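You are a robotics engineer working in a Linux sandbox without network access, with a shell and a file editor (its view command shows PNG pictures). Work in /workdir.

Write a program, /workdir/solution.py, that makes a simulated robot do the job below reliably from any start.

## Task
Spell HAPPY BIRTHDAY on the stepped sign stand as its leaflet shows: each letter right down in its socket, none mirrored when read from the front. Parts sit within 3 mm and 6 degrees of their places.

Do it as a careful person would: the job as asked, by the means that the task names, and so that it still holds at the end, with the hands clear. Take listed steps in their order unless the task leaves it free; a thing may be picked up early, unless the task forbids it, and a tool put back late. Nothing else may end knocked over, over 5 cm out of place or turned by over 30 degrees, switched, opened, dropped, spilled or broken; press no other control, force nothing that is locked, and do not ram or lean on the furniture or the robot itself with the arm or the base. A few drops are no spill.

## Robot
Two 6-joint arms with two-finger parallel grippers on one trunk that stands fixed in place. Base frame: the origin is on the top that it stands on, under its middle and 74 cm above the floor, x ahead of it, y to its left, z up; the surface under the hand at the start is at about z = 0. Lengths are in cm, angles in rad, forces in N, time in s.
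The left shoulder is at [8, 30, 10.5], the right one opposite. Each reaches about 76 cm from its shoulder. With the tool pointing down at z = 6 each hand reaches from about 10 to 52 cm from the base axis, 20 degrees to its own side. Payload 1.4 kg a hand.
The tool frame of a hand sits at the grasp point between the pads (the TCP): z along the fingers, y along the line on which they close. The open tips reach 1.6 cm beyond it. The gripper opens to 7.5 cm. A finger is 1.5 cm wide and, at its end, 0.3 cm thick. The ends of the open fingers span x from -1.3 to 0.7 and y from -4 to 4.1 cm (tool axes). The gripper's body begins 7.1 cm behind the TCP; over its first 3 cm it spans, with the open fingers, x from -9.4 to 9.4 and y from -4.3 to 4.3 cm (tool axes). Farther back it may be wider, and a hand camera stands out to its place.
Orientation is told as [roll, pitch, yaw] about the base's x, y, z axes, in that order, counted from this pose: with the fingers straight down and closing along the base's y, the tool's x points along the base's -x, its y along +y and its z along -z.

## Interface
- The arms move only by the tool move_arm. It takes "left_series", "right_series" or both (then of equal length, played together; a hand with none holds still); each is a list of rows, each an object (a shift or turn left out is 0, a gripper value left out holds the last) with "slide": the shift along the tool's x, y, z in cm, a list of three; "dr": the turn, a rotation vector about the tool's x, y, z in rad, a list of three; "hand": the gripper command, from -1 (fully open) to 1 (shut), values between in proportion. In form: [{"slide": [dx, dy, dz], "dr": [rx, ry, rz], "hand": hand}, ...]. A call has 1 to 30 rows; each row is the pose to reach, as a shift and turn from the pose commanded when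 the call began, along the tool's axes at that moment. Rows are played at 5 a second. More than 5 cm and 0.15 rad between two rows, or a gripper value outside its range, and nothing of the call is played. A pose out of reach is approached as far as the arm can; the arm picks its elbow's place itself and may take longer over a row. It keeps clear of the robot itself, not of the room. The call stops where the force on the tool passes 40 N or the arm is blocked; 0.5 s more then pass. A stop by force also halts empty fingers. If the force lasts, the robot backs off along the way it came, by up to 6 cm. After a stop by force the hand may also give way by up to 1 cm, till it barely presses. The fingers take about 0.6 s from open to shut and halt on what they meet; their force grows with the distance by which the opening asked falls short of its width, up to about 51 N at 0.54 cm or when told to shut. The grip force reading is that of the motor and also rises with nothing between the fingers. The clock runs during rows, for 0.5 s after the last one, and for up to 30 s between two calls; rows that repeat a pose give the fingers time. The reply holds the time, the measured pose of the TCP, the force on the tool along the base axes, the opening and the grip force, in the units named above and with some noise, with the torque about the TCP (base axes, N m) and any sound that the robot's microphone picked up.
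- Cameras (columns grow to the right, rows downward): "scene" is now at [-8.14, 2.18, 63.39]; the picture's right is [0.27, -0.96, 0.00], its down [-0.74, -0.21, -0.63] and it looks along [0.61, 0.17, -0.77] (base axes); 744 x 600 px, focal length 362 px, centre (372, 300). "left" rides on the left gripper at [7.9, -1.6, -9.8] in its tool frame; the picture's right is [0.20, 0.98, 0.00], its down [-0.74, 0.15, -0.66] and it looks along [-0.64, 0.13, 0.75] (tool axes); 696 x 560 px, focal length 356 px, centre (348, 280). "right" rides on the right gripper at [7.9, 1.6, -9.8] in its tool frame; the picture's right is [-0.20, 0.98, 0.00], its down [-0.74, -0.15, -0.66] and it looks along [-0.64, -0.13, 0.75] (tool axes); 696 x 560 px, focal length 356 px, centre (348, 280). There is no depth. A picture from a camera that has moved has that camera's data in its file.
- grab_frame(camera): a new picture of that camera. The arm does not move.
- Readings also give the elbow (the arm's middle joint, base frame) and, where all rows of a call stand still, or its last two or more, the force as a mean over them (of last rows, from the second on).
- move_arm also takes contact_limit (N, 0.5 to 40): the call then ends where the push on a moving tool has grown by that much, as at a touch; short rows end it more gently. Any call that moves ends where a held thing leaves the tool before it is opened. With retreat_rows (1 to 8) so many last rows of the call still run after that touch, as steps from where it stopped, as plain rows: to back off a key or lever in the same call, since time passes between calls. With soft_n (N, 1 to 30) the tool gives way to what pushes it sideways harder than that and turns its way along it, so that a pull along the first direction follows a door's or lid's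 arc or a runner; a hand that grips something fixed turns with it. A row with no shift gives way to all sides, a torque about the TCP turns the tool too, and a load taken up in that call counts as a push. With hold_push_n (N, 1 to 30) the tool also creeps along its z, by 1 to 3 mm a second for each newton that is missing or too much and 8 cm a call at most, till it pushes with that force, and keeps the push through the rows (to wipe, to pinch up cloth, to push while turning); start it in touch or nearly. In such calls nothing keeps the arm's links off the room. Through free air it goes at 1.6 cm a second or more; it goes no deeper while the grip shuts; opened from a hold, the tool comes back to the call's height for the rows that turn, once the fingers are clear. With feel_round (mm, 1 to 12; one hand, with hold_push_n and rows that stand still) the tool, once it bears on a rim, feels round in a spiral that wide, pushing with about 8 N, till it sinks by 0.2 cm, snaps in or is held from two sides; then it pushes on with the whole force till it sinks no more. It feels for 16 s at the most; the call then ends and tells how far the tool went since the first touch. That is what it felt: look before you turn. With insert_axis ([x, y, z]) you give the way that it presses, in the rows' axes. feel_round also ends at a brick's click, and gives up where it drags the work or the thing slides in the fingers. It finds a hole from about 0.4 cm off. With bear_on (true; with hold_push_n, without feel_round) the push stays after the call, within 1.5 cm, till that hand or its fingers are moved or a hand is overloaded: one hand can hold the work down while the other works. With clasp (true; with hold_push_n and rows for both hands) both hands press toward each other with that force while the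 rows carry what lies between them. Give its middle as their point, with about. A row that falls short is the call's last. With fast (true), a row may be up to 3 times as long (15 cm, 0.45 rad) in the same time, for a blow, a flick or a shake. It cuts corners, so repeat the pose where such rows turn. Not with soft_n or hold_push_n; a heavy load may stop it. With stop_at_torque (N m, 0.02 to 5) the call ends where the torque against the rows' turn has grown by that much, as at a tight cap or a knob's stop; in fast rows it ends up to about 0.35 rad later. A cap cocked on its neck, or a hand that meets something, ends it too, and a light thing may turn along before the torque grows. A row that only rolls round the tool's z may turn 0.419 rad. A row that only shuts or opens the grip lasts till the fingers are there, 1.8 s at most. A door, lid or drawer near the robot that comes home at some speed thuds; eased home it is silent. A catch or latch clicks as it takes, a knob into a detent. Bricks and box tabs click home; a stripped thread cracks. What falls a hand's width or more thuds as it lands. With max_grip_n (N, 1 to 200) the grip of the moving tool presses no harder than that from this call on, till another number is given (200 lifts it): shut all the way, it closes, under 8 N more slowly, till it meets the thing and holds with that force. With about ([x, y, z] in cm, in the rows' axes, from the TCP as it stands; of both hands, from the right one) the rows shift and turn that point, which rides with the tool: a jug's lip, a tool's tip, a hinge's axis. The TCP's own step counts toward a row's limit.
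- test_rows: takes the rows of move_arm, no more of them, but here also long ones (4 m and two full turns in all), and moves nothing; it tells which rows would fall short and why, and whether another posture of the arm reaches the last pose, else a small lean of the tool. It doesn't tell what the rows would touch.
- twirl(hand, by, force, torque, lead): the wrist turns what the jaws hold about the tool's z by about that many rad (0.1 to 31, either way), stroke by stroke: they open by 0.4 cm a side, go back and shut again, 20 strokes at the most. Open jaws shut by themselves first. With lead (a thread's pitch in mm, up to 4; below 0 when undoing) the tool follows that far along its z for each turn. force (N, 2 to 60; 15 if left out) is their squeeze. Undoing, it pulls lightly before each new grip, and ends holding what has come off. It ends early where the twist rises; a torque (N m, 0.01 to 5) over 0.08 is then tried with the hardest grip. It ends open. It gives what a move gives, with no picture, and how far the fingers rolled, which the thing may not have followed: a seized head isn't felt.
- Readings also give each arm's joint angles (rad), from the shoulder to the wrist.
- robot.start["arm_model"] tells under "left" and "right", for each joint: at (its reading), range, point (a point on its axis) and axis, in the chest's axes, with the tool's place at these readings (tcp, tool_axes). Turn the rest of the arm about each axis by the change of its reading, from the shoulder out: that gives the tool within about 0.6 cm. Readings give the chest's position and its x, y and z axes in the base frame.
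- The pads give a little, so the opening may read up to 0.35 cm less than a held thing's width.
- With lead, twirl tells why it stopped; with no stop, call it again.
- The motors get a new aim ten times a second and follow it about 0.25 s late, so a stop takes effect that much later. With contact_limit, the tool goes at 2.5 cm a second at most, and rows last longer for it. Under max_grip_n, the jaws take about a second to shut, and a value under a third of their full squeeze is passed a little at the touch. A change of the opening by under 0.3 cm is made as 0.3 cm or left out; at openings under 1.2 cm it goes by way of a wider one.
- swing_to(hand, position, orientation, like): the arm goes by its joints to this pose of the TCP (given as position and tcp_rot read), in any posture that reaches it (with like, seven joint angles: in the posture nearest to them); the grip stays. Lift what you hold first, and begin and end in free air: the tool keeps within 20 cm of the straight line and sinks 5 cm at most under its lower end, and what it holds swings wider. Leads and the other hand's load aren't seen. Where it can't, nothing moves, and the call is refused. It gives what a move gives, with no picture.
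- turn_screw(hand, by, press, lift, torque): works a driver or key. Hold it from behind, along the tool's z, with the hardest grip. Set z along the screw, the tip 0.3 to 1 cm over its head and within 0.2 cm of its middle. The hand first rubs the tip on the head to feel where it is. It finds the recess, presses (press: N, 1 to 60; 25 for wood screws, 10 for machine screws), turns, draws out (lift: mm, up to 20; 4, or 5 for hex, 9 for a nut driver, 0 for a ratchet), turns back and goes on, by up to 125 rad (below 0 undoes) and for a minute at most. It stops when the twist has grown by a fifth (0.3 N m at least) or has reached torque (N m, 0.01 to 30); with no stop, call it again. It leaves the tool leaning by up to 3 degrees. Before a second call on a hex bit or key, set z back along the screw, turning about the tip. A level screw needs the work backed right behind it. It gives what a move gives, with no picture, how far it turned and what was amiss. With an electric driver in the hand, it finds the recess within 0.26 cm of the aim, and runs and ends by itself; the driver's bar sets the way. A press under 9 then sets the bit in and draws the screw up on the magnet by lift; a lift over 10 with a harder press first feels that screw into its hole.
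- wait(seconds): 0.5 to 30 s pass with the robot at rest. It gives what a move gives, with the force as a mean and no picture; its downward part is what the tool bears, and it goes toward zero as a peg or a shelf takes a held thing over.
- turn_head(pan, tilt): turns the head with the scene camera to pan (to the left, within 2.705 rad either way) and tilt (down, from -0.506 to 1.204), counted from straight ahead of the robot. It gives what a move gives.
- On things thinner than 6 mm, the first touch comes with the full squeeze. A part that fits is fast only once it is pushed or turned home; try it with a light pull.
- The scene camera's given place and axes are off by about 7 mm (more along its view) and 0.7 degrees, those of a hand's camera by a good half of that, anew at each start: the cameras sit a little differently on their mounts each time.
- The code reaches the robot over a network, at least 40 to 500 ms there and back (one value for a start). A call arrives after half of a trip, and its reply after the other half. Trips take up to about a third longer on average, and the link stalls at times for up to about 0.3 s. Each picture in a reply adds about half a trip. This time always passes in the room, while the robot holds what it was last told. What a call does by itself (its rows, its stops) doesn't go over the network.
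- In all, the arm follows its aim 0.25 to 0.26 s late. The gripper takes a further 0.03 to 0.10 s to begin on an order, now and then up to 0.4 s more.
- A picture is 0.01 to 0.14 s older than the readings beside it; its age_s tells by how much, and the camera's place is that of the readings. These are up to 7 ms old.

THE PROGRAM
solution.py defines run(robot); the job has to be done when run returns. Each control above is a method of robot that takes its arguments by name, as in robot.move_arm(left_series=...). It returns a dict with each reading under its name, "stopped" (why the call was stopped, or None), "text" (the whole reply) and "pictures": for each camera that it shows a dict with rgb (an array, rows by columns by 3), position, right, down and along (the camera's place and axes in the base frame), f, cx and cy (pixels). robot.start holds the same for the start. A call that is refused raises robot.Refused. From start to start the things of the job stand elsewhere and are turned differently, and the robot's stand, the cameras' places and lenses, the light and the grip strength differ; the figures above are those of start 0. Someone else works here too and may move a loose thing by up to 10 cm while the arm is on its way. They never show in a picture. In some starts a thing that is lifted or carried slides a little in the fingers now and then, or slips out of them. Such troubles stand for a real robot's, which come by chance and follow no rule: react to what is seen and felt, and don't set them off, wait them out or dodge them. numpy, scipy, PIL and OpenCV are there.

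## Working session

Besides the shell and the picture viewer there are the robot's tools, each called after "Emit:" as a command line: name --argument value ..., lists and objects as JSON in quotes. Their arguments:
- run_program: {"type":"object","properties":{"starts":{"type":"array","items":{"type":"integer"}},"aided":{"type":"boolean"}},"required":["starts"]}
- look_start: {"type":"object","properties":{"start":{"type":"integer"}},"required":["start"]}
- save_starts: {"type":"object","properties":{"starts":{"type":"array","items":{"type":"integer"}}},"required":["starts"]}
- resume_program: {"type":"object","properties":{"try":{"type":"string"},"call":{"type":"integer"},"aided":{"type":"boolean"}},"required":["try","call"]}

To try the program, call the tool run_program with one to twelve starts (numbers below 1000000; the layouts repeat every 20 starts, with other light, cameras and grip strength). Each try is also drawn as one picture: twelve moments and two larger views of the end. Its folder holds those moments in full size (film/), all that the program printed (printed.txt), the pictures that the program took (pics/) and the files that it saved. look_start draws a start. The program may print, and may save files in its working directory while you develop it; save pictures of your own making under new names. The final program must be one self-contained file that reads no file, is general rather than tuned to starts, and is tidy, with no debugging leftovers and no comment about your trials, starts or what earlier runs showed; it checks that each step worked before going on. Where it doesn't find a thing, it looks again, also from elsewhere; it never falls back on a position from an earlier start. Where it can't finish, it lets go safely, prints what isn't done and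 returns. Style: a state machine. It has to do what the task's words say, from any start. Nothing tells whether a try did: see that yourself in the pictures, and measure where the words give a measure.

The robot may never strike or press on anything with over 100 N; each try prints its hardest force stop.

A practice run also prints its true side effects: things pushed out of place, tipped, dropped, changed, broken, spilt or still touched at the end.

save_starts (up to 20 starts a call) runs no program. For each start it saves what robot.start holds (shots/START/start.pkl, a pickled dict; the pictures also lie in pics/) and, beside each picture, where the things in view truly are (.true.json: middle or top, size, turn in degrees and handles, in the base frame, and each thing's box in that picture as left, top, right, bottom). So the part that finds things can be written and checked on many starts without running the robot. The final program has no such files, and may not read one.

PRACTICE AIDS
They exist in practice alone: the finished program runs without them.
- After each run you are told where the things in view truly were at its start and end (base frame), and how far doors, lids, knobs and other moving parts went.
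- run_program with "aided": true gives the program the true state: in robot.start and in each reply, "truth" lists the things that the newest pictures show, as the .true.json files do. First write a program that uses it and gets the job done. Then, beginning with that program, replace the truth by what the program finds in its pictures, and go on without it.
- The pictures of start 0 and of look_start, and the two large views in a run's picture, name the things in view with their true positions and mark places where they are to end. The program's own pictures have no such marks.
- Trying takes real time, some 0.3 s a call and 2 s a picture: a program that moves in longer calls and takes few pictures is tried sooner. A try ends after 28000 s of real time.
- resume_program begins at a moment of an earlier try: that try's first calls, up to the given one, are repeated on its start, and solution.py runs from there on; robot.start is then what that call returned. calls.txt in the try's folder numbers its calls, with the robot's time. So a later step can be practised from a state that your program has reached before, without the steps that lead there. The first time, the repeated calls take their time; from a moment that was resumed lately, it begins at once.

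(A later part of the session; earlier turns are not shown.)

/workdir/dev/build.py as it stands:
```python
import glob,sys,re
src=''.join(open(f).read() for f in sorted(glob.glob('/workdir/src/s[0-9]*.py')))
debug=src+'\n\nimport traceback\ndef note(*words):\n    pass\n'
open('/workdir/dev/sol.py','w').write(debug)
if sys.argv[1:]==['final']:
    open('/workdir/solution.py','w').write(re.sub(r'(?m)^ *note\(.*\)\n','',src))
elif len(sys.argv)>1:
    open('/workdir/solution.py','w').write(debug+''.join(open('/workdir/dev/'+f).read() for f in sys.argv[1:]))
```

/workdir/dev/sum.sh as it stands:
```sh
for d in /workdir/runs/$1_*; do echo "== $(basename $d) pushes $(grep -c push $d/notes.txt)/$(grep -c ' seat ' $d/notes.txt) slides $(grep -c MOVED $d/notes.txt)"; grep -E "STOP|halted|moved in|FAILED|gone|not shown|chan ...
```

Emit:
run_program --starts '[2022,2027,2028,2029,2030,2031,2032,2033]'

```text
start 2022: the program ran to its end; ended at 1077 s after 626 calls; force stops 0; side effects: none; picture: runs/049_start2022/film.png
truly, at the start (base frame, cm): birthday sign stand middle [42.7, 17.5, 3.4], turned -98.0 degrees; capital h sign letter middle [28.8, -4.8, 2.5], turned -80.0 degrees; capital a sign letter middle [20.1, 41.2, 2.5], turned 63.0 degrees; capital p sign letter middle [46.3, -5.4, 2.5], turned -170.0 degrees; capital p sign letter middle [47.1, 39.1, 2.5], turned -142.0 degrees; capital y sign letter middle [26.0, 19.2, 2.5], turned 32.0 degrees; capital b sign letter middle [38.8, -3.9, 2.5], turned -85.0 degrees; capital i sign letter middle [29.4, 29.2, 2.5], turned 139.0 degrees; capital r sign letter middle [29.7, 14.5, 2.5], turned -7.0 degrees; capital t sign letter middle [29.3, 3.9, 2.5], turned -102.0 degrees; capital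 h sign letter middle [52.6, -16.5, 2.5], turned -63.0 degrees; capital d sign letter middle [39.6, 44.1, 2.5], turned 79.0 degrees; capital a sign letter middle [39.9, -10.0, 2.5], turned 143.0 degrees; capital y sign letter middle [38.8, 50.3, 2.5], turned 30.0 degrees; eraser bar middle [38.0, -27.0, 2.8], turned 0.0 degrees; parts rest middle [40.0, -27.0, 1.0], turned -90.0 degrees
truly, at the end (base frame, cm): birthday sign stand middle [42.7, 17.5, 3.4], turned -98.0 degrees; capital h sign letter middle [47.1, 25.0, 8.5], turned 82.0 degrees; capital a sign letter middle [46.6, 21.0, 8.5], turned -98.0 degrees; capital p sign letter middle [45.4, 13.0, 8.5], turned -98.0 degrees; capital p sign letter middle [46.0, 17.0, 8.5], turned -98.0 degrees; capital y sign letter middle [44.8, 9.1, 8.5], turned -98.0 degrees; capital b sign letter middle [42.2, 31.7, 3.9], turned -98.0 degrees; capital i sign letter middle [41.7, 27.8, 3.9], turned -98.0 degrees; capital r sign letter middle [41.2, 23.8, 3.9], turned -98.0 degrees; capital t sign letter middle [40.5, 19.8, 3.9], turned 81.0 degrees; capital h sign letter middle [40.0, 15.9, 3.9], turned -98.0 degrees; capital d sign letter middle [39.4, 11.9, 3.9], turned -98.0 degrees; capital a sign letter middle [38.9, 7.9, 3.9], turned -98.0 degrees; capital y sign letter middle [38.3, 4.0, 3.9], turned -98.0 degrees
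HAPPY BIRTHDAY stands on the sign.
calls 626 pictures 96 cpu 87 MB 371 (-1, -1)

start 2027: the program ran to its end; ended at 965 s after 586 calls; force stops 0; side effects: none; picture: runs/049_start2027/film.png
truly, at the start (base frame, cm): birthday sign stand middle [44.2, 15.1, 3.4], turned -89.0 degrees; capital h sign letter middle [23.5, 2.4, 2.5], turned -107.0 degrees; capital a sign letter middle [21.6, 40.9, 2.5], turned 87.0 degrees; capital p sign letter middle [51.4, -5.8, 2.5], turned -124.0 degrees; capital p sign letter middle [46.8, 38.2, 2.5], turned -70.0 degrees; capital y sign letter middle [22.8, 17.1, 2.5], turned 11.0 degrees; capital b sign letter middle [39.1, -6.6, 2.5], turned -105.0 degrees; capital i sign letter middle [35.6, 36.4, 2.5], turned 90.0 degrees; capital r sign letter middle [34.5, 17.7, 2.5], turned 125.0 degrees; capital t sign letter middle [23.2, 12.2, 2.5], turned -135.0 degrees; capital h sign letter middle [34.3, -1.3, 2.5], turned -113.0 degrees; capital d sign letter middle [40.0, 44.0, 2.5], turned 19.0 degrees; capital a sign letter middle [41.5, -17.4, 2.5], turned 179.0 degrees; capital y sign letter middle [51.5, 51.3, 2.5], turned 64.0 degrees; eraser bar middle [38.0, -27.0, 2.8], turned 0.0 degrees; parts rest middle [40.0, -27.0, 1.0], turned -90.0 degrees
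truly, at the end (base frame, cm): birthday sign stand middle [44.2, 15.1, 3.4], turned -89.0 degrees; capital h sign letter middle [41.8, 13.1, 3.9], turned -88.0 degrees; capital a sign letter middle [47.4, 19.2, 8.5], turned -88.0 degrees; capital p sign letter middle [47.6, 11.2, 8.5], turned -88.0 degrees; capital p sign letter middle [47.5, 15.2, 8.5], turned -89.0 degrees; capital y sign letter middle [47.7, 7.2, 8.5], turned -89.0 degrees; capital b sign letter middle [41.4, 29.0, 3.9], turned -88.0 degrees; capital i sign letter middle [41.5, 25.0, 3.9], turned 92.0 degrees; capital r sign letter middle [41.6, 21.1, 3.9], turned -89.0 degrees; capital t sign letter middle [41.7, 17.0, 3.9], turned 92.0 degrees; capital h sign letter middle [47.3, 23.2, 8.5], turned -89.0 degrees; capital d sign letter middle [41.9, 9.0, 3.9], turned -88.0 degrees; capital a sign letter middle [42.0, 5.1, 3.9], turned -89.0 degrees; capital y sign letter middle [42.0, 1.1, 3.9], turned -88.0 degrees
HAPPY BIRTHDAY stands on the sign.
calls 586 pictures 90 cpu 75 MB 372 (-1, -1)

start 2028: the program ran to its end; ended at 982 s after 600 calls; force stops 0; side effects: none; picture: runs/049_start2028/film.png
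truly, at the start (base frame, cm): birthday sign stand middle [43.3, 20.3, 3.4], turned -95.0 degrees; capital h sign letter middle [33.1, 4.6, 2.5], turned -68.0 degrees; capital p sign letter middle [46.9, -5.1, 2.5], turned 12.0 degrees; capital p sign letter middle [49.7, 44.8, 2.5], turned -29.0 degrees; capital y sign letter middle [32.6, 29.2, 2.5], turned -25.0 degrees; capital b sign letter middle [41.0, -2.4, 2.5], turned -129.0 degrees; capital i sign letter middle [39.4, 40.5, 2.5], turned 95.0 degrees; capital r sign letter middle [28.2, 23.3, 2.5], turned 138.0 degrees; capital t sign letter middle [30.2, 13.9, 2.5], turned -130.0 degrees; capital h sign letter middle [37.4, -10.6, 2.5], turned -111.0 degrees; capital d sign letter middle [29.1, 35.9, 2.5], turned 79.0 degrees; capital a sign letter middle [24.5, -5.9, 2.5], turned -172.0 degrees; capital y sign letter middle [42.0, 52.2, 2.5], turned -29.0 degrees; eraser bar middle [38.0, -22.0, 2.8], turned 0.0 degrees; parts rest middle [40.0, -22.0, 1.0], turned -90.0 degrees; screen panel middle [47.0, -22.0, 2.0], turned -90.0 degrees
truly, at the end (base frame, cm): birthday sign stand middle [43.3, 20.3, 3.4], turned -95.0 degrees; capital h sign letter middle [47.2, 28.0, 8.5], turned 85.0 degrees; capital a sign letter middle [46.9, 24.0, 8.5], turned -94.0 degrees; capital p sign letter middle [46.3, 16.1, 8.5], turned -94.0 degrees; capital p sign letter middle [46.6, 20.0, 8.5], turned -95.0 degrees; capital y sign letter middle [39.7, 6.5, 3.9], turned -95.0 degrees; capital b sign letter middle [41.9, 34.5, 3.9], turned -94.0 degrees; capital i sign letter middle [41.6, 30.5, 3.9], turned 85.0 degrees; capital r sign letter middle [41.3, 26.5, 3.9], turned -95.0 degrees; capital t sign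 letter middle [40.9, 22.5, 3.9], turned -95.0 degrees; capital h sign letter middle [40.6, 18.5, 3.9], turned -95.0 degrees; capital d sign letter middle [40.3, 14.5, 3.9], turned -94.0 degrees; capital a sign letter middle [40.0, 10.5, 3.9], turned -95.0 degrees; capital y sign letter middle [45.9, 12.0, 8.5], turned -95.0 degrees
HAPPY BIRTHDAY stands on the sign.
calls 600 pictures 90 cpu 82 MB 373 (-1, -1)

start 2029: the program ran to its end; ended at 1110 s after 582 calls; force stops 0; side effects: none; picture: runs/049_start2029/film.png
truly, at the start (base frame, cm): birthday sign stand middle [43.0, 24.0, 3.4], turned -96.0 degrees; capital h sign letter middle [27.4, 8.4, 2.5], turned -68.0 degrees; capital a sign letter middle [23.2, 36.5, 2.5], turned 90.0 degrees; capital p sign letter middle [49.3, -3.4, 2.5], turned -147.0 degrees; capital p sign letter middle [48.4, 46.2, 2.5], turned -71.0 degrees; capital y sign letter middle [25.5, 29.5, 2.5], turned 6.0 degrees; capital b sign letter middle [41.2, 0.8, 2.5], turned -128.0 degrees; capital i sign letter middle [38.3, 46.7, 2.5], turned 127.0 degrees; capital r sign letter middle [32.2, 24.9, 2.5], turned 57.0 degrees; capital t sign letter middle [29.3, 18.2, 2.5], turned -150.0 degrees; capital h sign letter middle [44.1, -8.0, 2.5], turned -64.0 degrees; capital d sign letter middle [30.6, 31.3, 2.5], turned 70.0 degrees; capital a sign letter middle [33.4, -5.7, 2.5], turned 166.0 degrees; capital y sign letter middle [51.2, 51.4, 2.5], turned -37.0 degrees; eraser bar middle [38.0, -22.0, 2.8], turned 0.0 degrees; parts rest middle [40.0, -22.0, 1.0], turned -90.0 degrees
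truly, at the end (base frame, cm): birthday sign stand middle [43.0, 24.0, 3.4], turned -96.0 degrees; capital h sign letter middle [47.0, 31.6, 8.5], turned 85.0 degrees; capital a sign letter middle [46.7, 27.7, 8.5], turned 84.0 degrees; capital p sign letter middle [45.9, 19.7, 8.5], turned -96.0 degrees; capital p sign letter middle [46.3, 23.7, 8.5], turned -96.0 degrees; capital y sign letter middle [39.1, 10.3, 3.9], turned -95.0 degrees; capital b sign letter middle [41.9, 38.2, 3.9], turned -96.0 degrees; capital i sign letter middle [41.5, 34.2, 3.9], turned 84.0 degrees; capital r sign letter middle [41.1, 30.2, 3.9], turned -96.0 degrees; capital t sign letter middle [40.7, 26.2, 3.9], turned -96.0 degrees; capital h sign letter middle [40.3, 22.3, 3.9], turned 84.0 degrees; capital d sign letter middle [40.0, 18.2, 3.9], turned -96.0 degrees; capital a sign letter middle [39.6, 14.3, 3.9], turned -95.0 degrees; capital y sign letter middle [45.5, 15.7, 8.5], turned -95.0 degrees
HAPPY BIRTHDAY stands on the sign.
calls 582 pictures 91 cpu 87 MB 374 (-1, -1)

start 2030: the program ran to its end; ended at 921 s after 561 calls; force stops 0; side effects: none; picture: runs/049_start2030/film.png
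truly, at the start (base frame, cm): birthday sign stand middle [38.1, 9.1, 3.4], turned -86.0 degrees; capital h sign letter middle [20.5, -2.3, 2.5], turned -113.0 degrees; capital a sign letter middle [25.6, 39.1, 2.5], turned 116.0 degrees; capital p sign letter middle [45.3, -14.2, 2.5], turned -144.0 degrees; capital p sign letter middle [37.8, 31.2, 2.5], turned -41.0 degrees; capital y sign letter middle [17.5, 4.0, 2.5], turned 2.0 degrees; capital b sign letter middle [21.6, -8.4, 2.5], turned -76.0 degrees; capital i sign letter middle [28.8, 31.3, 2.5], turned -54.0 degrees; capital r sign letter middle [26.7, 5.7, 2.5], turned -13.0 degrees; capital t sign letter middle [21.1, 9.0, 2.5], turned -161.0 degrees; capital h sign letter middle [35.0, -21.8, 2.5], turned 24.0 degrees; capital d sign letter middle [28.5, 19.3, 2.5], turned 89.0 degrees; capital a sign letter middle [28.5, -21.9, 2.5], turned 151.0 degrees; capital y sign letter middle [39.7, 38.8, 2.5], turned -100.0 degrees; screen panel middle [42.0, -37.0, 2.0], turned -90.0 degrees; eraser bar middle [33.0, -37.0, 2.8], turned 0.0 degrees
truly, at the end (base frame, cm): birthday sign stand middle [38.1, 9.1, 3.4], turned -86.0 degrees; capital h sign letter middle [40.9, 17.3, 8.5], turned -86.0 degrees; capital a sign letter middle [41.2, 13.3, 8.5], turned -86.0 degrees; capital p sign letter middle [41.7, 5.4, 8.5], turned -86.0 degrees; capital p sign letter middle [41.4, 9.3, 8.5], turned -86.0 degrees; capital y sign letter middle [41.9, 1.4, 8.5], turned 94.0 degrees; capital b sign letter middle [34.7, 22.9, 3.9], turned -86.0 degrees; capital i sign letter middle [34.9, 18.9, 3.9], turned -86.0 degrees; capital r sign letter middle [35.2, 14.9, 3.9], turned -86.0 degrees; capital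 t sign letter middle [35.5, 10.9, 3.9], turned 94.0 degrees; capital h sign letter middle [35.7, 7.0, 3.9], turned 94.0 degrees; capital d sign letter middle [36.0, 2.9, 3.9], turned -86.0 degrees; capital a sign letter middle [36.3, -1.0, 3.9], turned -86.0 degrees; capital y sign letter middle [36.6, -5.0, 3.9], turned 94.0 degrees; drawing stylus middle [25.9, -37.0, 2.1], turned -90.0 degrees
HAPPY BIRTHDAY stands on the sign.
calls 561 pictures 85 cpu 79 MB 372 (-1, -1)

start 2031: the program ran to its end; ended at 952 s after 596 calls; force stops 0; side effects: none; picture: runs/049_start2031/film.png
truly, at the start (base frame, cm): birthday sign stand middle [36.9, -0.3, 3.4], turned -91.0 degrees; capital h sign letter middle [20.2, -15.1, 2.5], turned -110.0 degrees; capital a sign letter middle [32.3, 33.7, 2.5], turned 61.0 degrees; capital p sign letter middle [44.3, -20.2, 2.5], turned -179.0 degrees; capital p sign letter middle [54.2, 17.7, 2.5], turned -67.0 degrees; capital y sign letter middle [22.3, 7.2, 2.5], turned -18.0 degrees; capital b sign letter middle [30.2, -20.3, 2.5], turned -94.0 degrees; capital i sign letter middle [19.3, 17.2, 2.5], turned 151.0 degrees; capital r sign letter middle [26.7, -7.8, 2.5], turned -137.0 degrees; capital t sign letter middle [18.7, -0.3, 2.5], turned -148.0 degrees; capital h sign letter middle [36.8, -25.4, 2.5], turned 97.0 degrees; capital d sign letter middle [36.8, 26.6, 2.5], turned 75.0 degrees; capital a sign letter middle [14.9, -12.8, 2.5], turned -102.0 degrees; capital y sign letter middle [45.4, 36.4, 2.5], turned -178.0 degrees; screen panel middle [42.0, -42.0, 2.0], turned -90.0 degrees; parts rest middle [35.0, -42.0, 1.0], turned -90.0 degrees
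truly, at the end (base frame, cm): birthday sign stand middle [36.9, -0.3, 3.4], turned -91.0 degrees; capital h sign letter middle [40.4, 7.6, 8.5], turned -91.0 degrees; capital a sign letter middle [34.2, -10.3, 3.9], turned -91.0 degrees; capital p sign letter middle [40.2, -0.4, 8.5], turned -92.0 degrees; capital p sign letter middle [40.1, -4.4, 8.5], turned -92.0 degrees; capital y sign letter middle [40.1, -8.4, 8.5], turned -91.0 degrees; capital b sign letter middle [34.7, 13.7, 3.9], turned -91.0 degrees; capital i sign letter middle [34.6, 9.7, 3.9], turned 89.0 degrees; capital r sign letter middle [34.6, 5.7, 3.9], turned -92.0 degrees; capital t sign letter middle [34.5, 1.7, 3.9], turned -91.0 degrees; capital h sign letter middle [34.4, -2.3, 3.9], turned 88.0 degrees; capital d sign letter middle [34.3, -6.3, 3.9], turned -91.0 degrees; capital a sign letter middle [40.3, 3.6, 8.5], turned -91.0 degrees; capital y sign letter middle [34.1, -14.3, 3.9], turned 89.0 degrees; drawing stylus middle [25.9, -42.0, 2.1], turned -90.0 degrees
HAPPY BIRTHDAY stands on the sign.
calls 596 pictures 92 cpu 87 MB 372 (-1, -1)

start 2032: the program ran to its end; ended at 1153 s after 674 calls; force stops 0; side effects: none; picture: runs/049_start2032/film.png
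truly, at the start (base frame, cm): birthday sign stand middle [42.6, 21.7, 3.4], turned -95.0 degrees; capital h sign letter middle [28.5, 9.0, 2.5], turned -93.0 degrees; capital a sign letter middle [25.5, 39.1, 2.5], turned -110.0 degrees; capital p sign letter middle [46.8, 0.1, 2.5], turned -160.0 degrees; capital p sign letter middle [40.8, 48.8, 2.5], turned -27.0 degrees; capital y sign letter middle [27.8, 29.8, 2.5], turned -7.0 degrees; capital b sign letter middle [36.5, 0.2, 2.5], turned -107.0 degrees; capital i sign letter middle [32.3, 47.2, 2.5], turned 115.0 degrees; capital r sign letter middle [26.8, 25.3, 2.5], turned -9.0 degrees; capital t sign letter middle [25.7, 14.7, 2.5], turned -129.0 degrees; capital h sign letter middle [53.4, -6.9, 2.5], turned -81.0 degrees; capital d sign letter middle [38.6, 43.4, 2.5], turned 58.0 degrees; capital a sign letter middle [41.7, -5.0, 2.5], turned 166.0 degrees; capital y sign letter middle [52.7, 51.8, 2.5], turned -39.0 degrees; eraser bar middle [38.0, -22.0, 2.8], turned 0.0 degrees; parts rest middle [40.0, -22.0, 1.0], turned -90.0 degrees
truly, at the end (base frame, cm): birthday sign stand middle [42.7, 21.7, 3.4], turned -95.0 degrees; capital h sign letter middle [46.6, 29.4, 8.5], turned 85.0 degrees; capital a sign letter middle [46.3, 25.4, 8.5], turned 85.0 degrees; capital p sign letter middle [45.6, 17.4, 8.5], turned -95.0 degrees; capital p sign letter middle [45.9, 21.4, 8.5], turned -95.0 degrees; capital y sign letter middle [45.3, 13.5, 8.5], turned -95.0 degrees; capital b sign letter middle [41.3, 35.8, 3.9], turned -95.0 degrees; capital i sign letter middle [41.0, 31.9, 3.9], turned 85.0 degrees; capital r sign letter middle [40.7, 27.9, 3.9], turned -95.0 degrees; capital t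 sign letter middle [40.3, 23.9, 3.9], turned 85.0 degrees; capital h sign letter middle [40.0, 20.0, 3.9], turned -95.0 degrees; capital d sign letter middle [39.6, 16.0, 3.9], turned -95.0 degrees; capital a sign letter middle [39.3, 12.0, 3.9], turned -95.0 degrees; capital y sign letter middle [39.0, 7.9, 3.9], turned -95.0 degrees
HAPPY BIRTHDAY stands on the sign.
calls 674 pictures 104 cpu 101 MB 372 (-1, -1)

start 2033: the program ran to its end; ended at 1128 s after 644 calls; force stops 0; side effects: none; picture: runs/049_start2033/film.png
truly, at the start (base frame, cm): birthday sign stand middle [45.4, 4.0, 3.4], turned -94.0 degrees; capital h sign letter middle [35.2, -1.8, 2.5], turned -80.0 degrees; capital a sign letter middle [32.5, 38.3, 2.5], turned 78.0 degrees; capital p sign letter middle [55.8, -18.4, 2.5], turned -154.0 degrees; capital p sign letter middle [34.3, 23.9, 2.5], turned -129.0 degrees; capital y sign letter middle [31.9, 18.9, 2.5], turned 6.0 degrees; capital b sign letter middle [42.6, -17.3, 2.5], turned -174.0 degrees; capital i sign letter middle [39.4, 32.1, 2.5], turned 122.0 degrees; capital r sign letter middle [32.3, 8.8, 2.5], turned -49.0 degrees; capital t sign letter middle [26.1, 1.6, 2.5], turned 142.0 degrees; capital h sign letter middle [45.4, -26.4, 2.5], turned -117.0 degrees; capital d sign letter middle [32.9, 29.4, 2.5], turned -46.0 degrees; capital a sign letter middle [24.8, -8.4, 2.5], turned -178.0 degrees; capital y sign letter middle [38.1, 41.2, 2.5], turned -96.0 degrees; eraser bar middle [38.0, -37.0, 2.8], turned 0.0 degrees; parts rest middle [40.0, -37.0, 1.0], turned -90.0 degrees
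truly, at the end (base frame, cm): birthday sign stand middle [45.4, 4.0, 3.4], turned -94.0 degrees; capital h sign letter middle [49.3, 11.7, 8.5], turned -95.0 degrees; capital a sign letter middle [42.2, -5.8, 3.9], turned -94.0 degrees; capital p sign letter middle [48.4, -0.2, 8.5], turned -94.0 degrees; capital p sign letter middle [48.7, 3.8, 8.5], turned -94.0 degrees; capital y sign letter middle [48.1, -4.2, 8.5], turned 85.0 degrees; capital b sign letter middle [44.0, 18.2, 3.9], turned -94.0 degrees; capital i sign letter middle [43.7, 14.2, 3.9], turned -94.0 degrees; capital r sign letter middle [43.3, 10.2, 3.9], turned -94.0 degrees; capital t sign letter middle [43.1, 6.2, 3.9], turned 86.0 degrees; capital h sign letter middle [42.7, 2.2, 3.9], turned -95.0 degrees; capital d sign letter middle [42.5, -1.8, 3.9], turned -94.0 degrees; capital a sign letter middle [49.0, 7.8, 8.5], turned 86.0 degrees; capital y sign letter middle [41.9, -9.7, 3.9], turned -95.0 degrees
HAPPY BIRTHDAY stands on the sign.
calls 644 pictures 102 cpu 93 MB 373 (-1, -1)
```

```bash
bash /workdir/dev/sum.sh 049
```

```text
== 049_start2022 pushes 13/27 slides 0
== 049_start2027 pushes 13/26 slides 0
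== 049_start2028 pushes 17/27 slides 0
== 049_start2029 pushes 14/26 slides 0
== 049_start2030 pushes 13/26 slides 1
== 049_start2031 pushes 14/27 slides 0
== 049_start2032 pushes 17/26 slides 5
[67] search [] 14 0 0
[175] gone B [ 31.3   -21.664   2.521] 0.249 58.979
[192] search [] 10 0 0
== 049_start2033 pushes 13/28 slides 0
```

Emit:
run_program --starts '[2034,2035,2036,2037,2038,2039,2040,2041]'

```text
start 2034: the program ran to its end; ended at 904 s after 542 calls; force stops 0; side effects: none; picture: runs/050_start2034/film.png
truly, at the start (base frame, cm): birthday sign stand middle [37.8, 18.3, 3.4], turned -87.0 degrees; capital h sign letter middle [23.9, 0.4, 2.5], turned -75.0 degrees; capital a sign letter middle [29.0, 48.1, 2.5], turned 86.0 degrees; capital p sign letter middle [40.0, -6.6, 2.5], turned -101.0 degrees; capital p sign letter middle [44.1, 40.5, 2.5], turned -72.0 degrees; capital y sign letter middle [24.0, 27.9, 2.5], turned -149.0 degrees; capital b sign letter middle [31.6, -6.9, 2.5], turned -75.0 degrees; capital i sign letter middle [31.4, 41.1, 2.5], turned 96.0 degrees; capital r sign letter middle [26.1, 15.8, 2.5], turned -163.0 degrees; capital t sign letter middle [21.9, 6.7, 2.5], turned -144.0 degrees; capital h sign letter middle [32.2, -15.2, 2.5], turned -58.0 degrees; capital d sign letter middle [20.1, 36.6, 2.5], turned 119.0 degrees; capital a sign letter middle [24.0, -14.0, 2.5], turned -29.0 degrees; capital y sign letter middle [37.7, 45.1, 2.5], turned -59.0 degrees; screen panel middle [42.0, -27.0, 2.0], turned -90.0 degrees; eraser bar middle [33.0, -27.0, 2.8], turned 0.0 degrees
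truly, at the end (base frame, cm): birthday sign stand middle [37.8, 18.3, 3.4], turned -87.0 degrees; capital h sign letter middle [40.7, 26.5, 8.5], turned -87.0 degrees; capital a sign letter middle [40.9, 22.5, 8.5], turned -87.0 degrees; capital p sign letter middle [41.2, 14.5, 8.5], turned -87.0 degrees; capital p sign letter middle [41.1, 18.5, 8.5], turned -87.0 degrees; capital y sign letter middle [35.9, 4.2, 3.9], turned 93.0 degrees; capital b sign letter middle [34.6, 32.2, 3.9], turned -87.0 degrees; capital i sign letter middle [34.8, 28.2, 3.9], turned 93.0 degrees; capital r sign letter middle [35.0, 24.2, 3.9], turned -88.0 degrees; capital t sign letter middle [35.2, 20.2, 3.9], turned 93.0 degrees; capital h sign letter middle [35.4, 16.2, 3.9], turned -87.0 degrees; capital d sign letter middle [35.5, 12.2, 3.9], turned -87.0 degrees; capital a sign letter middle [35.8, 8.3, 3.9], turned 93.0 degrees; capital y sign letter middle [41.4, 10.5, 8.5], turned 93.0 degrees
HAPPY BIRTHDAY stands on the sign.
calls 542 pictures 86 cpu 93 MB 373 (-1, -1)

start 2035: the program ran to its end; ended at 1008 s after 543 calls; force stops 0; side effects: none; picture: runs/050_start2035/film.png
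truly, at the start (base frame, cm): birthday sign stand middle [41.0, 8.4, 3.4], turned -92.0 degrees; capital h sign letter middle [29.0, -9.2, 2.5], turned -104.0 degrees; capital a sign letter middle [19.1, 26.1, 2.5], turned 48.0 degrees; capital p sign letter middle [41.7, -11.8, 2.5], turned 173.0 degrees; capital p sign letter middle [41.6, 33.2, 2.5], turned 130.0 degrees; capital y sign letter middle [24.4, 13.1, 2.5], turned -9.0 degrees; capital b sign letter middle [34.4, -17.1, 2.5], turned -20.0 degrees; capital i sign letter middle [32.7, 32.9, 2.5], turned 129.0 degrees; capital r sign letter middle [31.4, 0.8, 2.5], turned -103.0 degrees; capital t sign letter middle [19.9, 3.9, 2.5], turned -104.0 degrees; capital h sign letter middle [44.3, -23.9, 2.5], turned -113.0 degrees; capital d sign letter middle [29.4, 23.5, 2.5], turned 38.0 degrees; capital a sign letter middle [24.2, -8.0, 2.5], turned -94.0 degrees; capital y sign letter middle [42.4, 38.9, 2.5], turned 56.0 degrees; screen panel middle [42.0, -37.0, 2.0], turned -90.0 degrees; eraser bar middle [33.0, -37.0, 2.8], turned 0.0 degrees
truly, at the end (base frame, cm): birthday sign stand middle [41.0, 8.4, 3.4], turned -92.0 degrees; capital h sign letter middle [44.6, 16.2, 8.5], turned -92.0 degrees; capital a sign letter middle [38.1, -1.5, 3.9], turned -92.0 degrees; capital p sign letter middle [44.3, 8.3, 8.5], turned -92.0 degrees; capital p sign letter middle [44.1, 4.3, 8.5], turned -92.0 degrees; capital y sign letter middle [43.9, 0.3, 8.5], turned 88.0 degrees; capital b sign letter middle [39.0, 22.5, 3.9], turned -92.0 degrees; capital i sign letter middle [38.9, 18.5, 3.9], turned -93.0 degrees; capital r sign letter middle [38.7, 14.5, 3.9], turned -92.0 degrees; capital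 t sign letter middle [38.5, 10.5, 3.9], turned -92.0 degrees; capital h sign letter middle [38.4, 6.5, 3.9], turned -93.0 degrees; capital d sign letter middle [38.2, 2.5, 3.9], turned -92.0 degrees; capital a sign letter middle [44.4, 12.2, 8.5], turned -92.0 degrees; capital y sign letter middle [37.9, -5.5, 3.9], turned -92.0 degrees
HAPPY BIRTHDAY stands on the sign.
calls 543 pictures 91 cpu 99 MB 373 (-1, -1)

start 2036: the program ran to its end; ended at 1077 s after 574 calls; force stops 0; side effects: none; picture: runs/050_start2036/film.png
truly, at the start (base frame, cm): birthday sign stand middle [40.8, 13.0, 3.4], turned -91.0 degrees; capital h sign letter middle [30.1, -10.6, 2.5], turned -96.0 degrees; capital a sign letter middle [25.6, 37.6, 2.5], turned 56.0 degrees; capital p sign letter middle [34.5, -17.7, 2.5], turned 88.0 degrees; capital p sign letter middle [50.8, 35.9, 2.5], turned -31.0 degrees; capital y sign letter middle [22.2, 22.9, 2.5], turned -177.0 degrees; capital b sign letter middle [37.1, -8.3, 2.5], turned -96.0 degrees; capital i sign letter middle [34.5, 33.7, 2.5], turned 121.0 degrees; capital r sign letter middle [25.0, 12.1, 2.5], turned 130.0 degrees; capital t sign letter middle [31.0, -2.9, 2.5], turned -96.0 degrees; capital h sign letter middle [46.8, -19.3, 2.5], turned -89.0 degrees; capital d sign letter middle [22.6, 32.0, 2.5], turned 12.0 degrees; capital a sign letter middle [23.0, -12.1, 2.5], turned -179.0 degrees; capital y sign letter middle [36.7, 43.4, 2.5], turned -44.0 degrees; screen panel middle [42.0, -32.0, 2.0], turned -90.0 degrees; eraser bar middle [33.0, -32.0, 2.8], turned 0.0 degrees
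truly, at the end (base frame, cm): birthday sign stand middle [40.8, 13.0, 3.4], turned -91.0 degrees; capital h sign letter middle [44.2, 20.9, 8.5], turned -91.0 degrees; capital a sign letter middle [44.2, 16.9, 8.5], turned -91.0 degrees; capital p sign letter middle [44.0, 8.9, 8.5], turned -91.0 degrees; capital p sign letter middle [44.1, 12.9, 8.5], turned -91.0 degrees; capital y sign letter middle [43.9, 5.0, 8.5], turned 89.0 degrees; capital b sign letter middle [38.6, 27.0, 3.9], turned -91.0 degrees; capital i sign letter middle [38.5, 23.0, 3.9], turned -91.0 degrees; capital r sign letter middle [38.4, 19.1, 3.9], turned -91.0 degrees; capital t sign letter middle [38.3, 15.0, 3.9], turned -91.0 degrees; capital h sign letter middle [38.2, 11.1, 3.9], turned -91.0 degrees; capital d sign letter middle [38.2, 7.0, 3.9], turned -91.0 degrees; capital a sign letter middle [38.1, 3.1, 3.9], turned -91.0 degrees; capital y sign letter middle [38.0, -0.9, 3.9], turned -91.0 degrees
HAPPY BIRTHDAY stands on the sign.
calls 574 pictures 90 cpu 97 MB 371 (-1, -1)

start 2037: the program ran to its end; ended at 1124 s after 657 calls; force stops 0; side effects: none; picture: runs/050_start2037/film.png
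truly, at the start (base frame, cm): birthday sign stand middle [42.4, 13.2, 3.4], turned -91.0 degrees; capital h sign letter middle [17.4, 4.9, 2.5], turned -54.0 degrees; capital a sign letter middle [22.4, 35.0, 2.5], turned 68.0 degrees; capital p sign letter middle [40.2, -15.6, 2.5], turned -64.0 degrees; capital p sign letter middle [44.6, 36.5, 2.5], turned -44.0 degrees; capital y sign letter middle [33.1, 25.4, 2.5], turned 80.0 degrees; capital b sign letter middle [39.7, -8.9, 2.5], turned -123.0 degrees; capital i sign letter middle [36.3, 36.4, 2.5], turned 113.0 degrees; capital r sign letter middle [30.5, 11.3, 2.5], turned 162.0 degrees; capital t sign letter middle [27.7, 2.5, 2.5], turned 152.0 degrees; capital h sign letter middle [43.0, -21.3, 2.5], turned -96.0 degrees; capital d sign letter middle [19.5, 18.4, 2.5], turned 68.0 degrees; capital a sign letter middle [31.3, -5.6, 2.5], turned 143.0 degrees; capital y sign letter middle [45.5, 42.9, 2.5], turned 71.0 degrees; eraser bar middle [38.0, -32.0, 2.8], turned 0.0 degrees; parts rest middle [40.0, -32.0, 1.0], turned -90.0 degrees
truly, at the end (base frame, cm): birthday sign stand middle [42.4, 13.2, 3.4], turned -91.0 degrees; capital h sign letter middle [45.9, 21.1, 8.5], turned -91.0 degrees; capital a sign letter middle [45.8, 17.1, 8.5], turned -91.0 degrees; capital p sign letter middle [45.6, 9.1, 8.5], turned -91.0 degrees; capital p sign letter middle [45.7, 13.1, 8.5], turned -91.0 degrees; capital y sign letter middle [45.6, 5.1, 8.5], turned -91.0 degrees; capital b sign letter middle [40.2, 27.2, 3.9], turned -91.0 degrees; capital i sign letter middle [40.1, 23.2, 3.9], turned 89.0 degrees; capital r sign letter middle [40.0, 19.2, 3.9], turned -91.0 degrees; capital t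 sign letter middle [40.0, 15.2, 3.9], turned 89.0 degrees; capital h sign letter middle [39.9, 11.2, 3.9], turned 89.0 degrees; capital d sign letter middle [39.8, 7.2, 3.9], turned -90.0 degrees; capital a sign letter middle [39.7, 3.2, 3.9], turned -91.0 degrees; capital y sign letter middle [39.7, -0.8, 3.9], turned -91.0 degrees
HAPPY BIRTHDAY stands on the sign.
calls 657 pictures 100 cpu 106 MB 373 (-1, -1)

start 2038: the program ran to its end; ended at 983 s after 575 calls; force stops 0; side effects: none; picture: runs/050_start2038/film.png
truly, at the start (base frame, cm): birthday sign stand middle [42.1, 20.3, 3.4], turned -92.0 degrees; capital h sign letter middle [20.9, 6.9, 2.5], turned -69.0 degrees; capital a sign letter middle [33.9, 50.1, 2.5], turned 92.0 degrees; capital p sign letter middle [44.2, -3.8, 2.5], turned 168.0 degrees; capital p sign letter middle [43.8, 44.4, 2.5], turned -94.0 degrees; capital y sign letter middle [26.4, 31.2, 2.5], turned 23.0 degrees; capital b sign letter middle [27.4, 9.7, 2.5], turned -72.0 degrees; capital i sign letter middle [38.4, 43.9, 2.5], turned 86.0 degrees; capital r sign letter middle [26.0, 19.7, 2.5], turned -1.0 degrees; capital t sign letter middle [32.0, 10.1, 2.5], turned -7.0 degrees; capital h sign letter middle [47.4, -9.7, 2.5], turned 157.0 degrees; capital d sign letter middle [25.9, 26.4, 2.5], turned 156.0 degrees; capital a sign letter middle [37.9, -10.4, 2.5], turned 179.0 degrees; eraser bar middle [38.0, -22.0, 2.8], turned 0.0 degrees; parts rest middle [40.0, -22.0, 1.0], turned -90.0 degrees; screen panel middle [47.0, -22.0, 2.0], turned -90.0 degrees
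truly, at the end (base frame, cm): birthday sign stand middle [42.1, 20.3, 3.4], turned -93.0 degrees; capital h sign letter middle [45.7, 28.2, 8.5], turned -92.0 degrees; capital a sign letter middle [45.6, 24.2, 8.5], turned -92.0 degrees; capital p sign letter middle [45.2, 16.2, 8.5], turned -93.0 degrees; capital p sign letter middle [45.4, 20.2, 8.5], turned -92.0 degrees; capital y sign letter middle [39.0, 6.5, 3.9], turned -93.0 degrees; capital b sign letter middle [40.2, 34.4, 3.9], turned -92.0 degrees; capital i sign letter middle [40.1, 30.4, 3.9], turned 87.0 degrees; capital r sign letter middle [39.8, 26.4, 3.9], turned -92.0 degrees; capital t sign letter middle [39.7, 22.4, 3.9], turned 87.0 degrees; capital h sign letter middle [39.5, 18.4, 3.9], turned 88.0 degrees; capital d sign letter middle [39.3, 14.4, 3.9], turned -92.0 degrees; capital a sign letter middle [39.1, 10.4, 3.9], turned -93.0 degrees; capital y sign letter middle [45.0, 12.2, 8.5], turned -92.0 degrees
HAPPY BIRTHDAY stands on the sign.
calls 575 pictures 90 cpu 97 MB 372 (-1, -1)

start 2039: the program ran to its end; ended at 995 s after 578 calls; force stops 0; side effects: none; picture: runs/050_start2039/film.png
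truly, at the start (base frame, cm): birthday sign stand middle [43.5, 23.2, 3.4], turned -94.0 degrees; capital h sign letter middle [32.8, 1.5, 2.5], turned -44.0 degrees; capital a sign letter middle [31.0, 45.6, 2.5], turned -66.0 degrees; capital p sign letter middle [41.9, -6.2, 2.5], turned -159.0 degrees; capital p sign letter middle [49.7, 44.7, 2.5], turned -49.0 degrees; capital y sign letter middle [30.0, 30.8, 2.5], turned 17.0 degrees; capital b sign letter middle [42.7, -0.8, 2.5], turned -133.0 degrees; capital i sign letter middle [42.5, 45.8, 2.5], turned 83.0 degrees; capital r sign letter middle [27.0, 19.9, 2.5], turned -60.0 degrees; capital t sign letter middle [24.5, 14.5, 2.5], turned -112.0 degrees; capital h sign letter middle [41.4, -11.0, 2.5], turned -81.0 degrees; capital d sign letter middle [23.8, 39.4, 2.5], turned -55.0 degrees; capital a sign letter middle [31.6, 6.9, 2.5], turned 148.0 degrees; capital y sign letter middle [45.4, 52.3, 2.5], turned -83.0 degrees; eraser bar middle [38.0, -22.0, 2.8], turned 0.0 degrees; parts rest middle [40.0, -22.0, 1.0], turned -90.0 degrees
truly, at the end (base frame, cm): birthday sign stand middle [43.5, 23.2, 3.4], turned -94.0 degrees; capital h sign letter middle [47.2, 31.0, 8.5], turned 86.0 degrees; capital a sign letter middle [47.0, 27.0, 8.5], turned 86.0 degrees; capital p sign letter middle [46.5, 19.0, 8.5], turned -94.0 degrees; capital p sign letter middle [46.8, 23.0, 8.5], turned -94.0 degrees; capital y sign letter middle [40.1, 9.4, 3.9], turned -94.0 degrees; capital b sign letter middle [41.9, 37.4, 3.9], turned -93.0 degrees; capital i sign letter middle [41.6, 33.3, 3.9], turned 86.0 degrees; capital r sign letter middle [41.3, 29.4, 3.9], turned -93.0 degrees; capital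 t sign letter middle [41.1, 25.4, 3.9], turned -94.0 degrees; capital h sign letter middle [40.8, 21.4, 3.9], turned -94.0 degrees; capital d sign letter middle [40.6, 17.3, 3.9], turned -94.0 degrees; capital a sign letter middle [40.3, 13.4, 3.9], turned -93.0 degrees; capital y sign letter middle [46.3, 15.0, 8.5], turned 87.0 degrees
HAPPY BIRTHDAY stands on the sign.
calls 578 pictures 91 cpu 100 MB 372 (-1, -1)

start 2040: the program ran to its end; ended at 1050 s after 548 calls; force stops 0; side effects: none; picture: runs/050_start2040/film.png
truly, at the start (base frame, cm): birthday sign stand middle [36.2, 15.6, 3.4], turned -86.0 degrees; capital h sign letter middle [25.8, 3.9, 2.5], turned -49.0 degrees; capital p sign letter middle [43.0, -8.8, 2.5], turned -146.0 degrees; capital p sign letter middle [41.5, 43.3, 2.5], turned -62.0 degrees; capital y sign letter middle [24.9, 13.1, 2.5], turned 49.0 degrees; capital b sign letter middle [21.2, -3.9, 2.5], turned -109.0 degrees; capital i sign letter middle [37.1, 37.5, 2.5], turned 133.0 degrees; capital r sign letter middle [20.3, 19.8, 2.5], turned -48.0 degrees; capital t sign letter middle [19.2, 10.5, 2.5], turned -107.0 degrees; capital h sign letter middle [33.7, -7.6, 2.5], turned -57.0 degrees; capital d sign letter middle [24.6, 30.0, 2.5], turned -78.0 degrees; capital a sign letter middle [25.1, -13.0, 2.5], turned -163.0 degrees; capital y sign letter middle [32.2, 45.2, 2.5], turned -52.0 degrees; screen panel middle [42.0, -27.0, 2.0], turned -90.0 degrees; eraser bar middle [33.0, -27.0, 2.8], turned 0.0 degrees; parts rest middle [35.0, -27.0, 1.0], turned -90.0 degrees
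truly, at the end (base frame, cm): birthday sign stand middle [36.2, 15.5, 3.4], turned -86.0 degrees; capital h sign letter middle [38.9, 23.8, 8.5], turned -85.0 degrees; capital a sign letter middle [39.2, 19.8, 8.5], turned -85.0 degrees; capital p sign letter middle [39.8, 11.8, 8.5], turned -86.0 degrees; capital p sign letter middle [39.5, 15.8, 8.5], turned -85.0 degrees; capital y sign letter middle [40.1, 7.8, 8.5], turned -85.0 degrees; capital b sign letter middle [32.6, 29.3, 3.9], turned -85.0 degrees; capital i sign letter middle [33.0, 25.3, 3.9], turned -86.0 degrees; capital r sign letter middle [33.3, 21.4, 3.9], turned -85.0 degrees; capital t sign letter middle [33.6, 17.4, 3.9], turned -86.0 degrees; capital h sign letter middle [33.9, 13.4, 3.9], turned -85.0 degrees; capital d sign letter middle [34.2, 9.4, 3.9], turned -85.0 degrees; capital a sign letter middle [34.5, 5.4, 3.9], turned -86.0 degrees; capital y sign letter middle [34.8, 1.4, 3.9], turned 95.0 degrees
HAPPY BIRTHDAY stands on the sign.
calls 548 pictures 87 cpu 95 MB 372 (-1, -1)

start 2041: the program ran to its end; ended at 1046 s after 572 calls; force stops 0; side effects: none; picture: runs/050_start2041/film.png
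truly, at the start (base frame, cm): birthday sign stand middle [39.1, 15.8, 3.4], turned -92.0 degrees; capital h sign letter middle [13.4, 12.4, 2.5], turned -125.0 degrees; capital p sign letter middle [39.2, -5.2, 2.5], turned -147.0 degrees; capital p sign letter middle [45.6, 40.2, 2.5], turned -63.0 degrees; capital y sign letter middle [21.9, 19.8, 2.5], turned -129.0 degrees; capital b sign letter middle [31.4, -5.9, 2.5], turned -100.0 degrees; capital i sign letter middle [34.7, 38.1, 2.5], turned 118.0 degrees; capital r sign letter middle [27.7, 17.9, 2.5], turned -91.0 degrees; capital t sign letter middle [19.1, 12.2, 2.5], turned -150.0 degrees; capital h sign letter middle [35.3, -17.1, 2.5], turned -83.0 degrees; capital d sign letter middle [14.8, 27.1, 2.5], turned 77.0 degrees; capital a sign letter middle [27.1, -13.9, 2.5], turned 134.0 degrees; capital y sign letter middle [46.5, 47.1, 2.5], turned 31.0 degrees; screen panel middle [42.0, -27.0, 2.0], turned -90.0 degrees; eraser bar middle [33.0, -27.0, 2.8], turned 0.0 degrees; parts rest middle [35.0, -27.0, 1.0], turned -90.0 degrees
truly, at the end (base frame, cm): birthday sign stand middle [39.1, 15.8, 3.4], turned -92.0 degrees; capital h sign letter middle [42.6, 23.7, 8.5], turned -92.0 degrees; capital a sign letter middle [42.5, 19.7, 8.5], turned -92.0 degrees; capital p sign letter middle [42.2, 11.7, 8.5], turned -92.0 degrees; capital p sign letter middle [42.4, 15.7, 8.5], turned -92.0 degrees; capital y sign letter middle [36.1, 2.0, 3.9], turned -92.0 degrees; capital b sign letter middle [37.1, 29.9, 3.9], turned -92.0 degrees; capital i sign letter middle [36.9, 25.9, 3.9], turned 88.0 degrees; capital r sign letter middle [36.8, 22.0, 3.9], turned -92.0 degrees; capital t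 sign letter middle [36.6, 18.0, 3.9], turned -92.0 degrees; capital h sign letter middle [36.5, 14.0, 3.9], turned -93.0 degrees; capital d sign letter middle [36.4, 9.9, 3.9], turned -92.0 degrees; capital a sign letter middle [36.2, 5.9, 3.9], turned -92.0 degrees; capital y sign letter middle [42.1, 7.7, 8.5], turned -92.0 degrees
HAPPY BIRTHDAY stands on the sign.
calls 572 pictures 90 cpu 123 MB 371 (-1, -1)
```

```bash
bash /workdir/dev/sum.sh 050
```

```text
== 050_start2034 pushes 14/26 slides 1
== 050_start2035 pushes 13/27 slides 2
== 050_start2036 pushes 13/26 slides 1
== 050_start2037 pushes 16/27 slides 3
[595] pick: changed True (np.float64(1.6846712658033203), np.float64(0.06426942578445853))
== 050_start2038 pushes 13/26 slides 0
== 050_start2039 pushes 14/26 slides 0
[64] calibration 16 15 2 (np.float64(0.2193231061668167), np.float64(0.015051853088939634))
== 050_start2040 pushes 13/28 slides 3
== 050_start2041 pushes 13/26 slides 1
```

```bash
cd /workdir/dev; python build.py final; python lint.py | grep -v "undefined top"; grep -n "note\|traceback" ../solution.py; awk 'length>120' ../solution.py | wc -l; wc -l ../solution.py
```

```text
unused globals ['run']
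0
2184 ../solution.py
```

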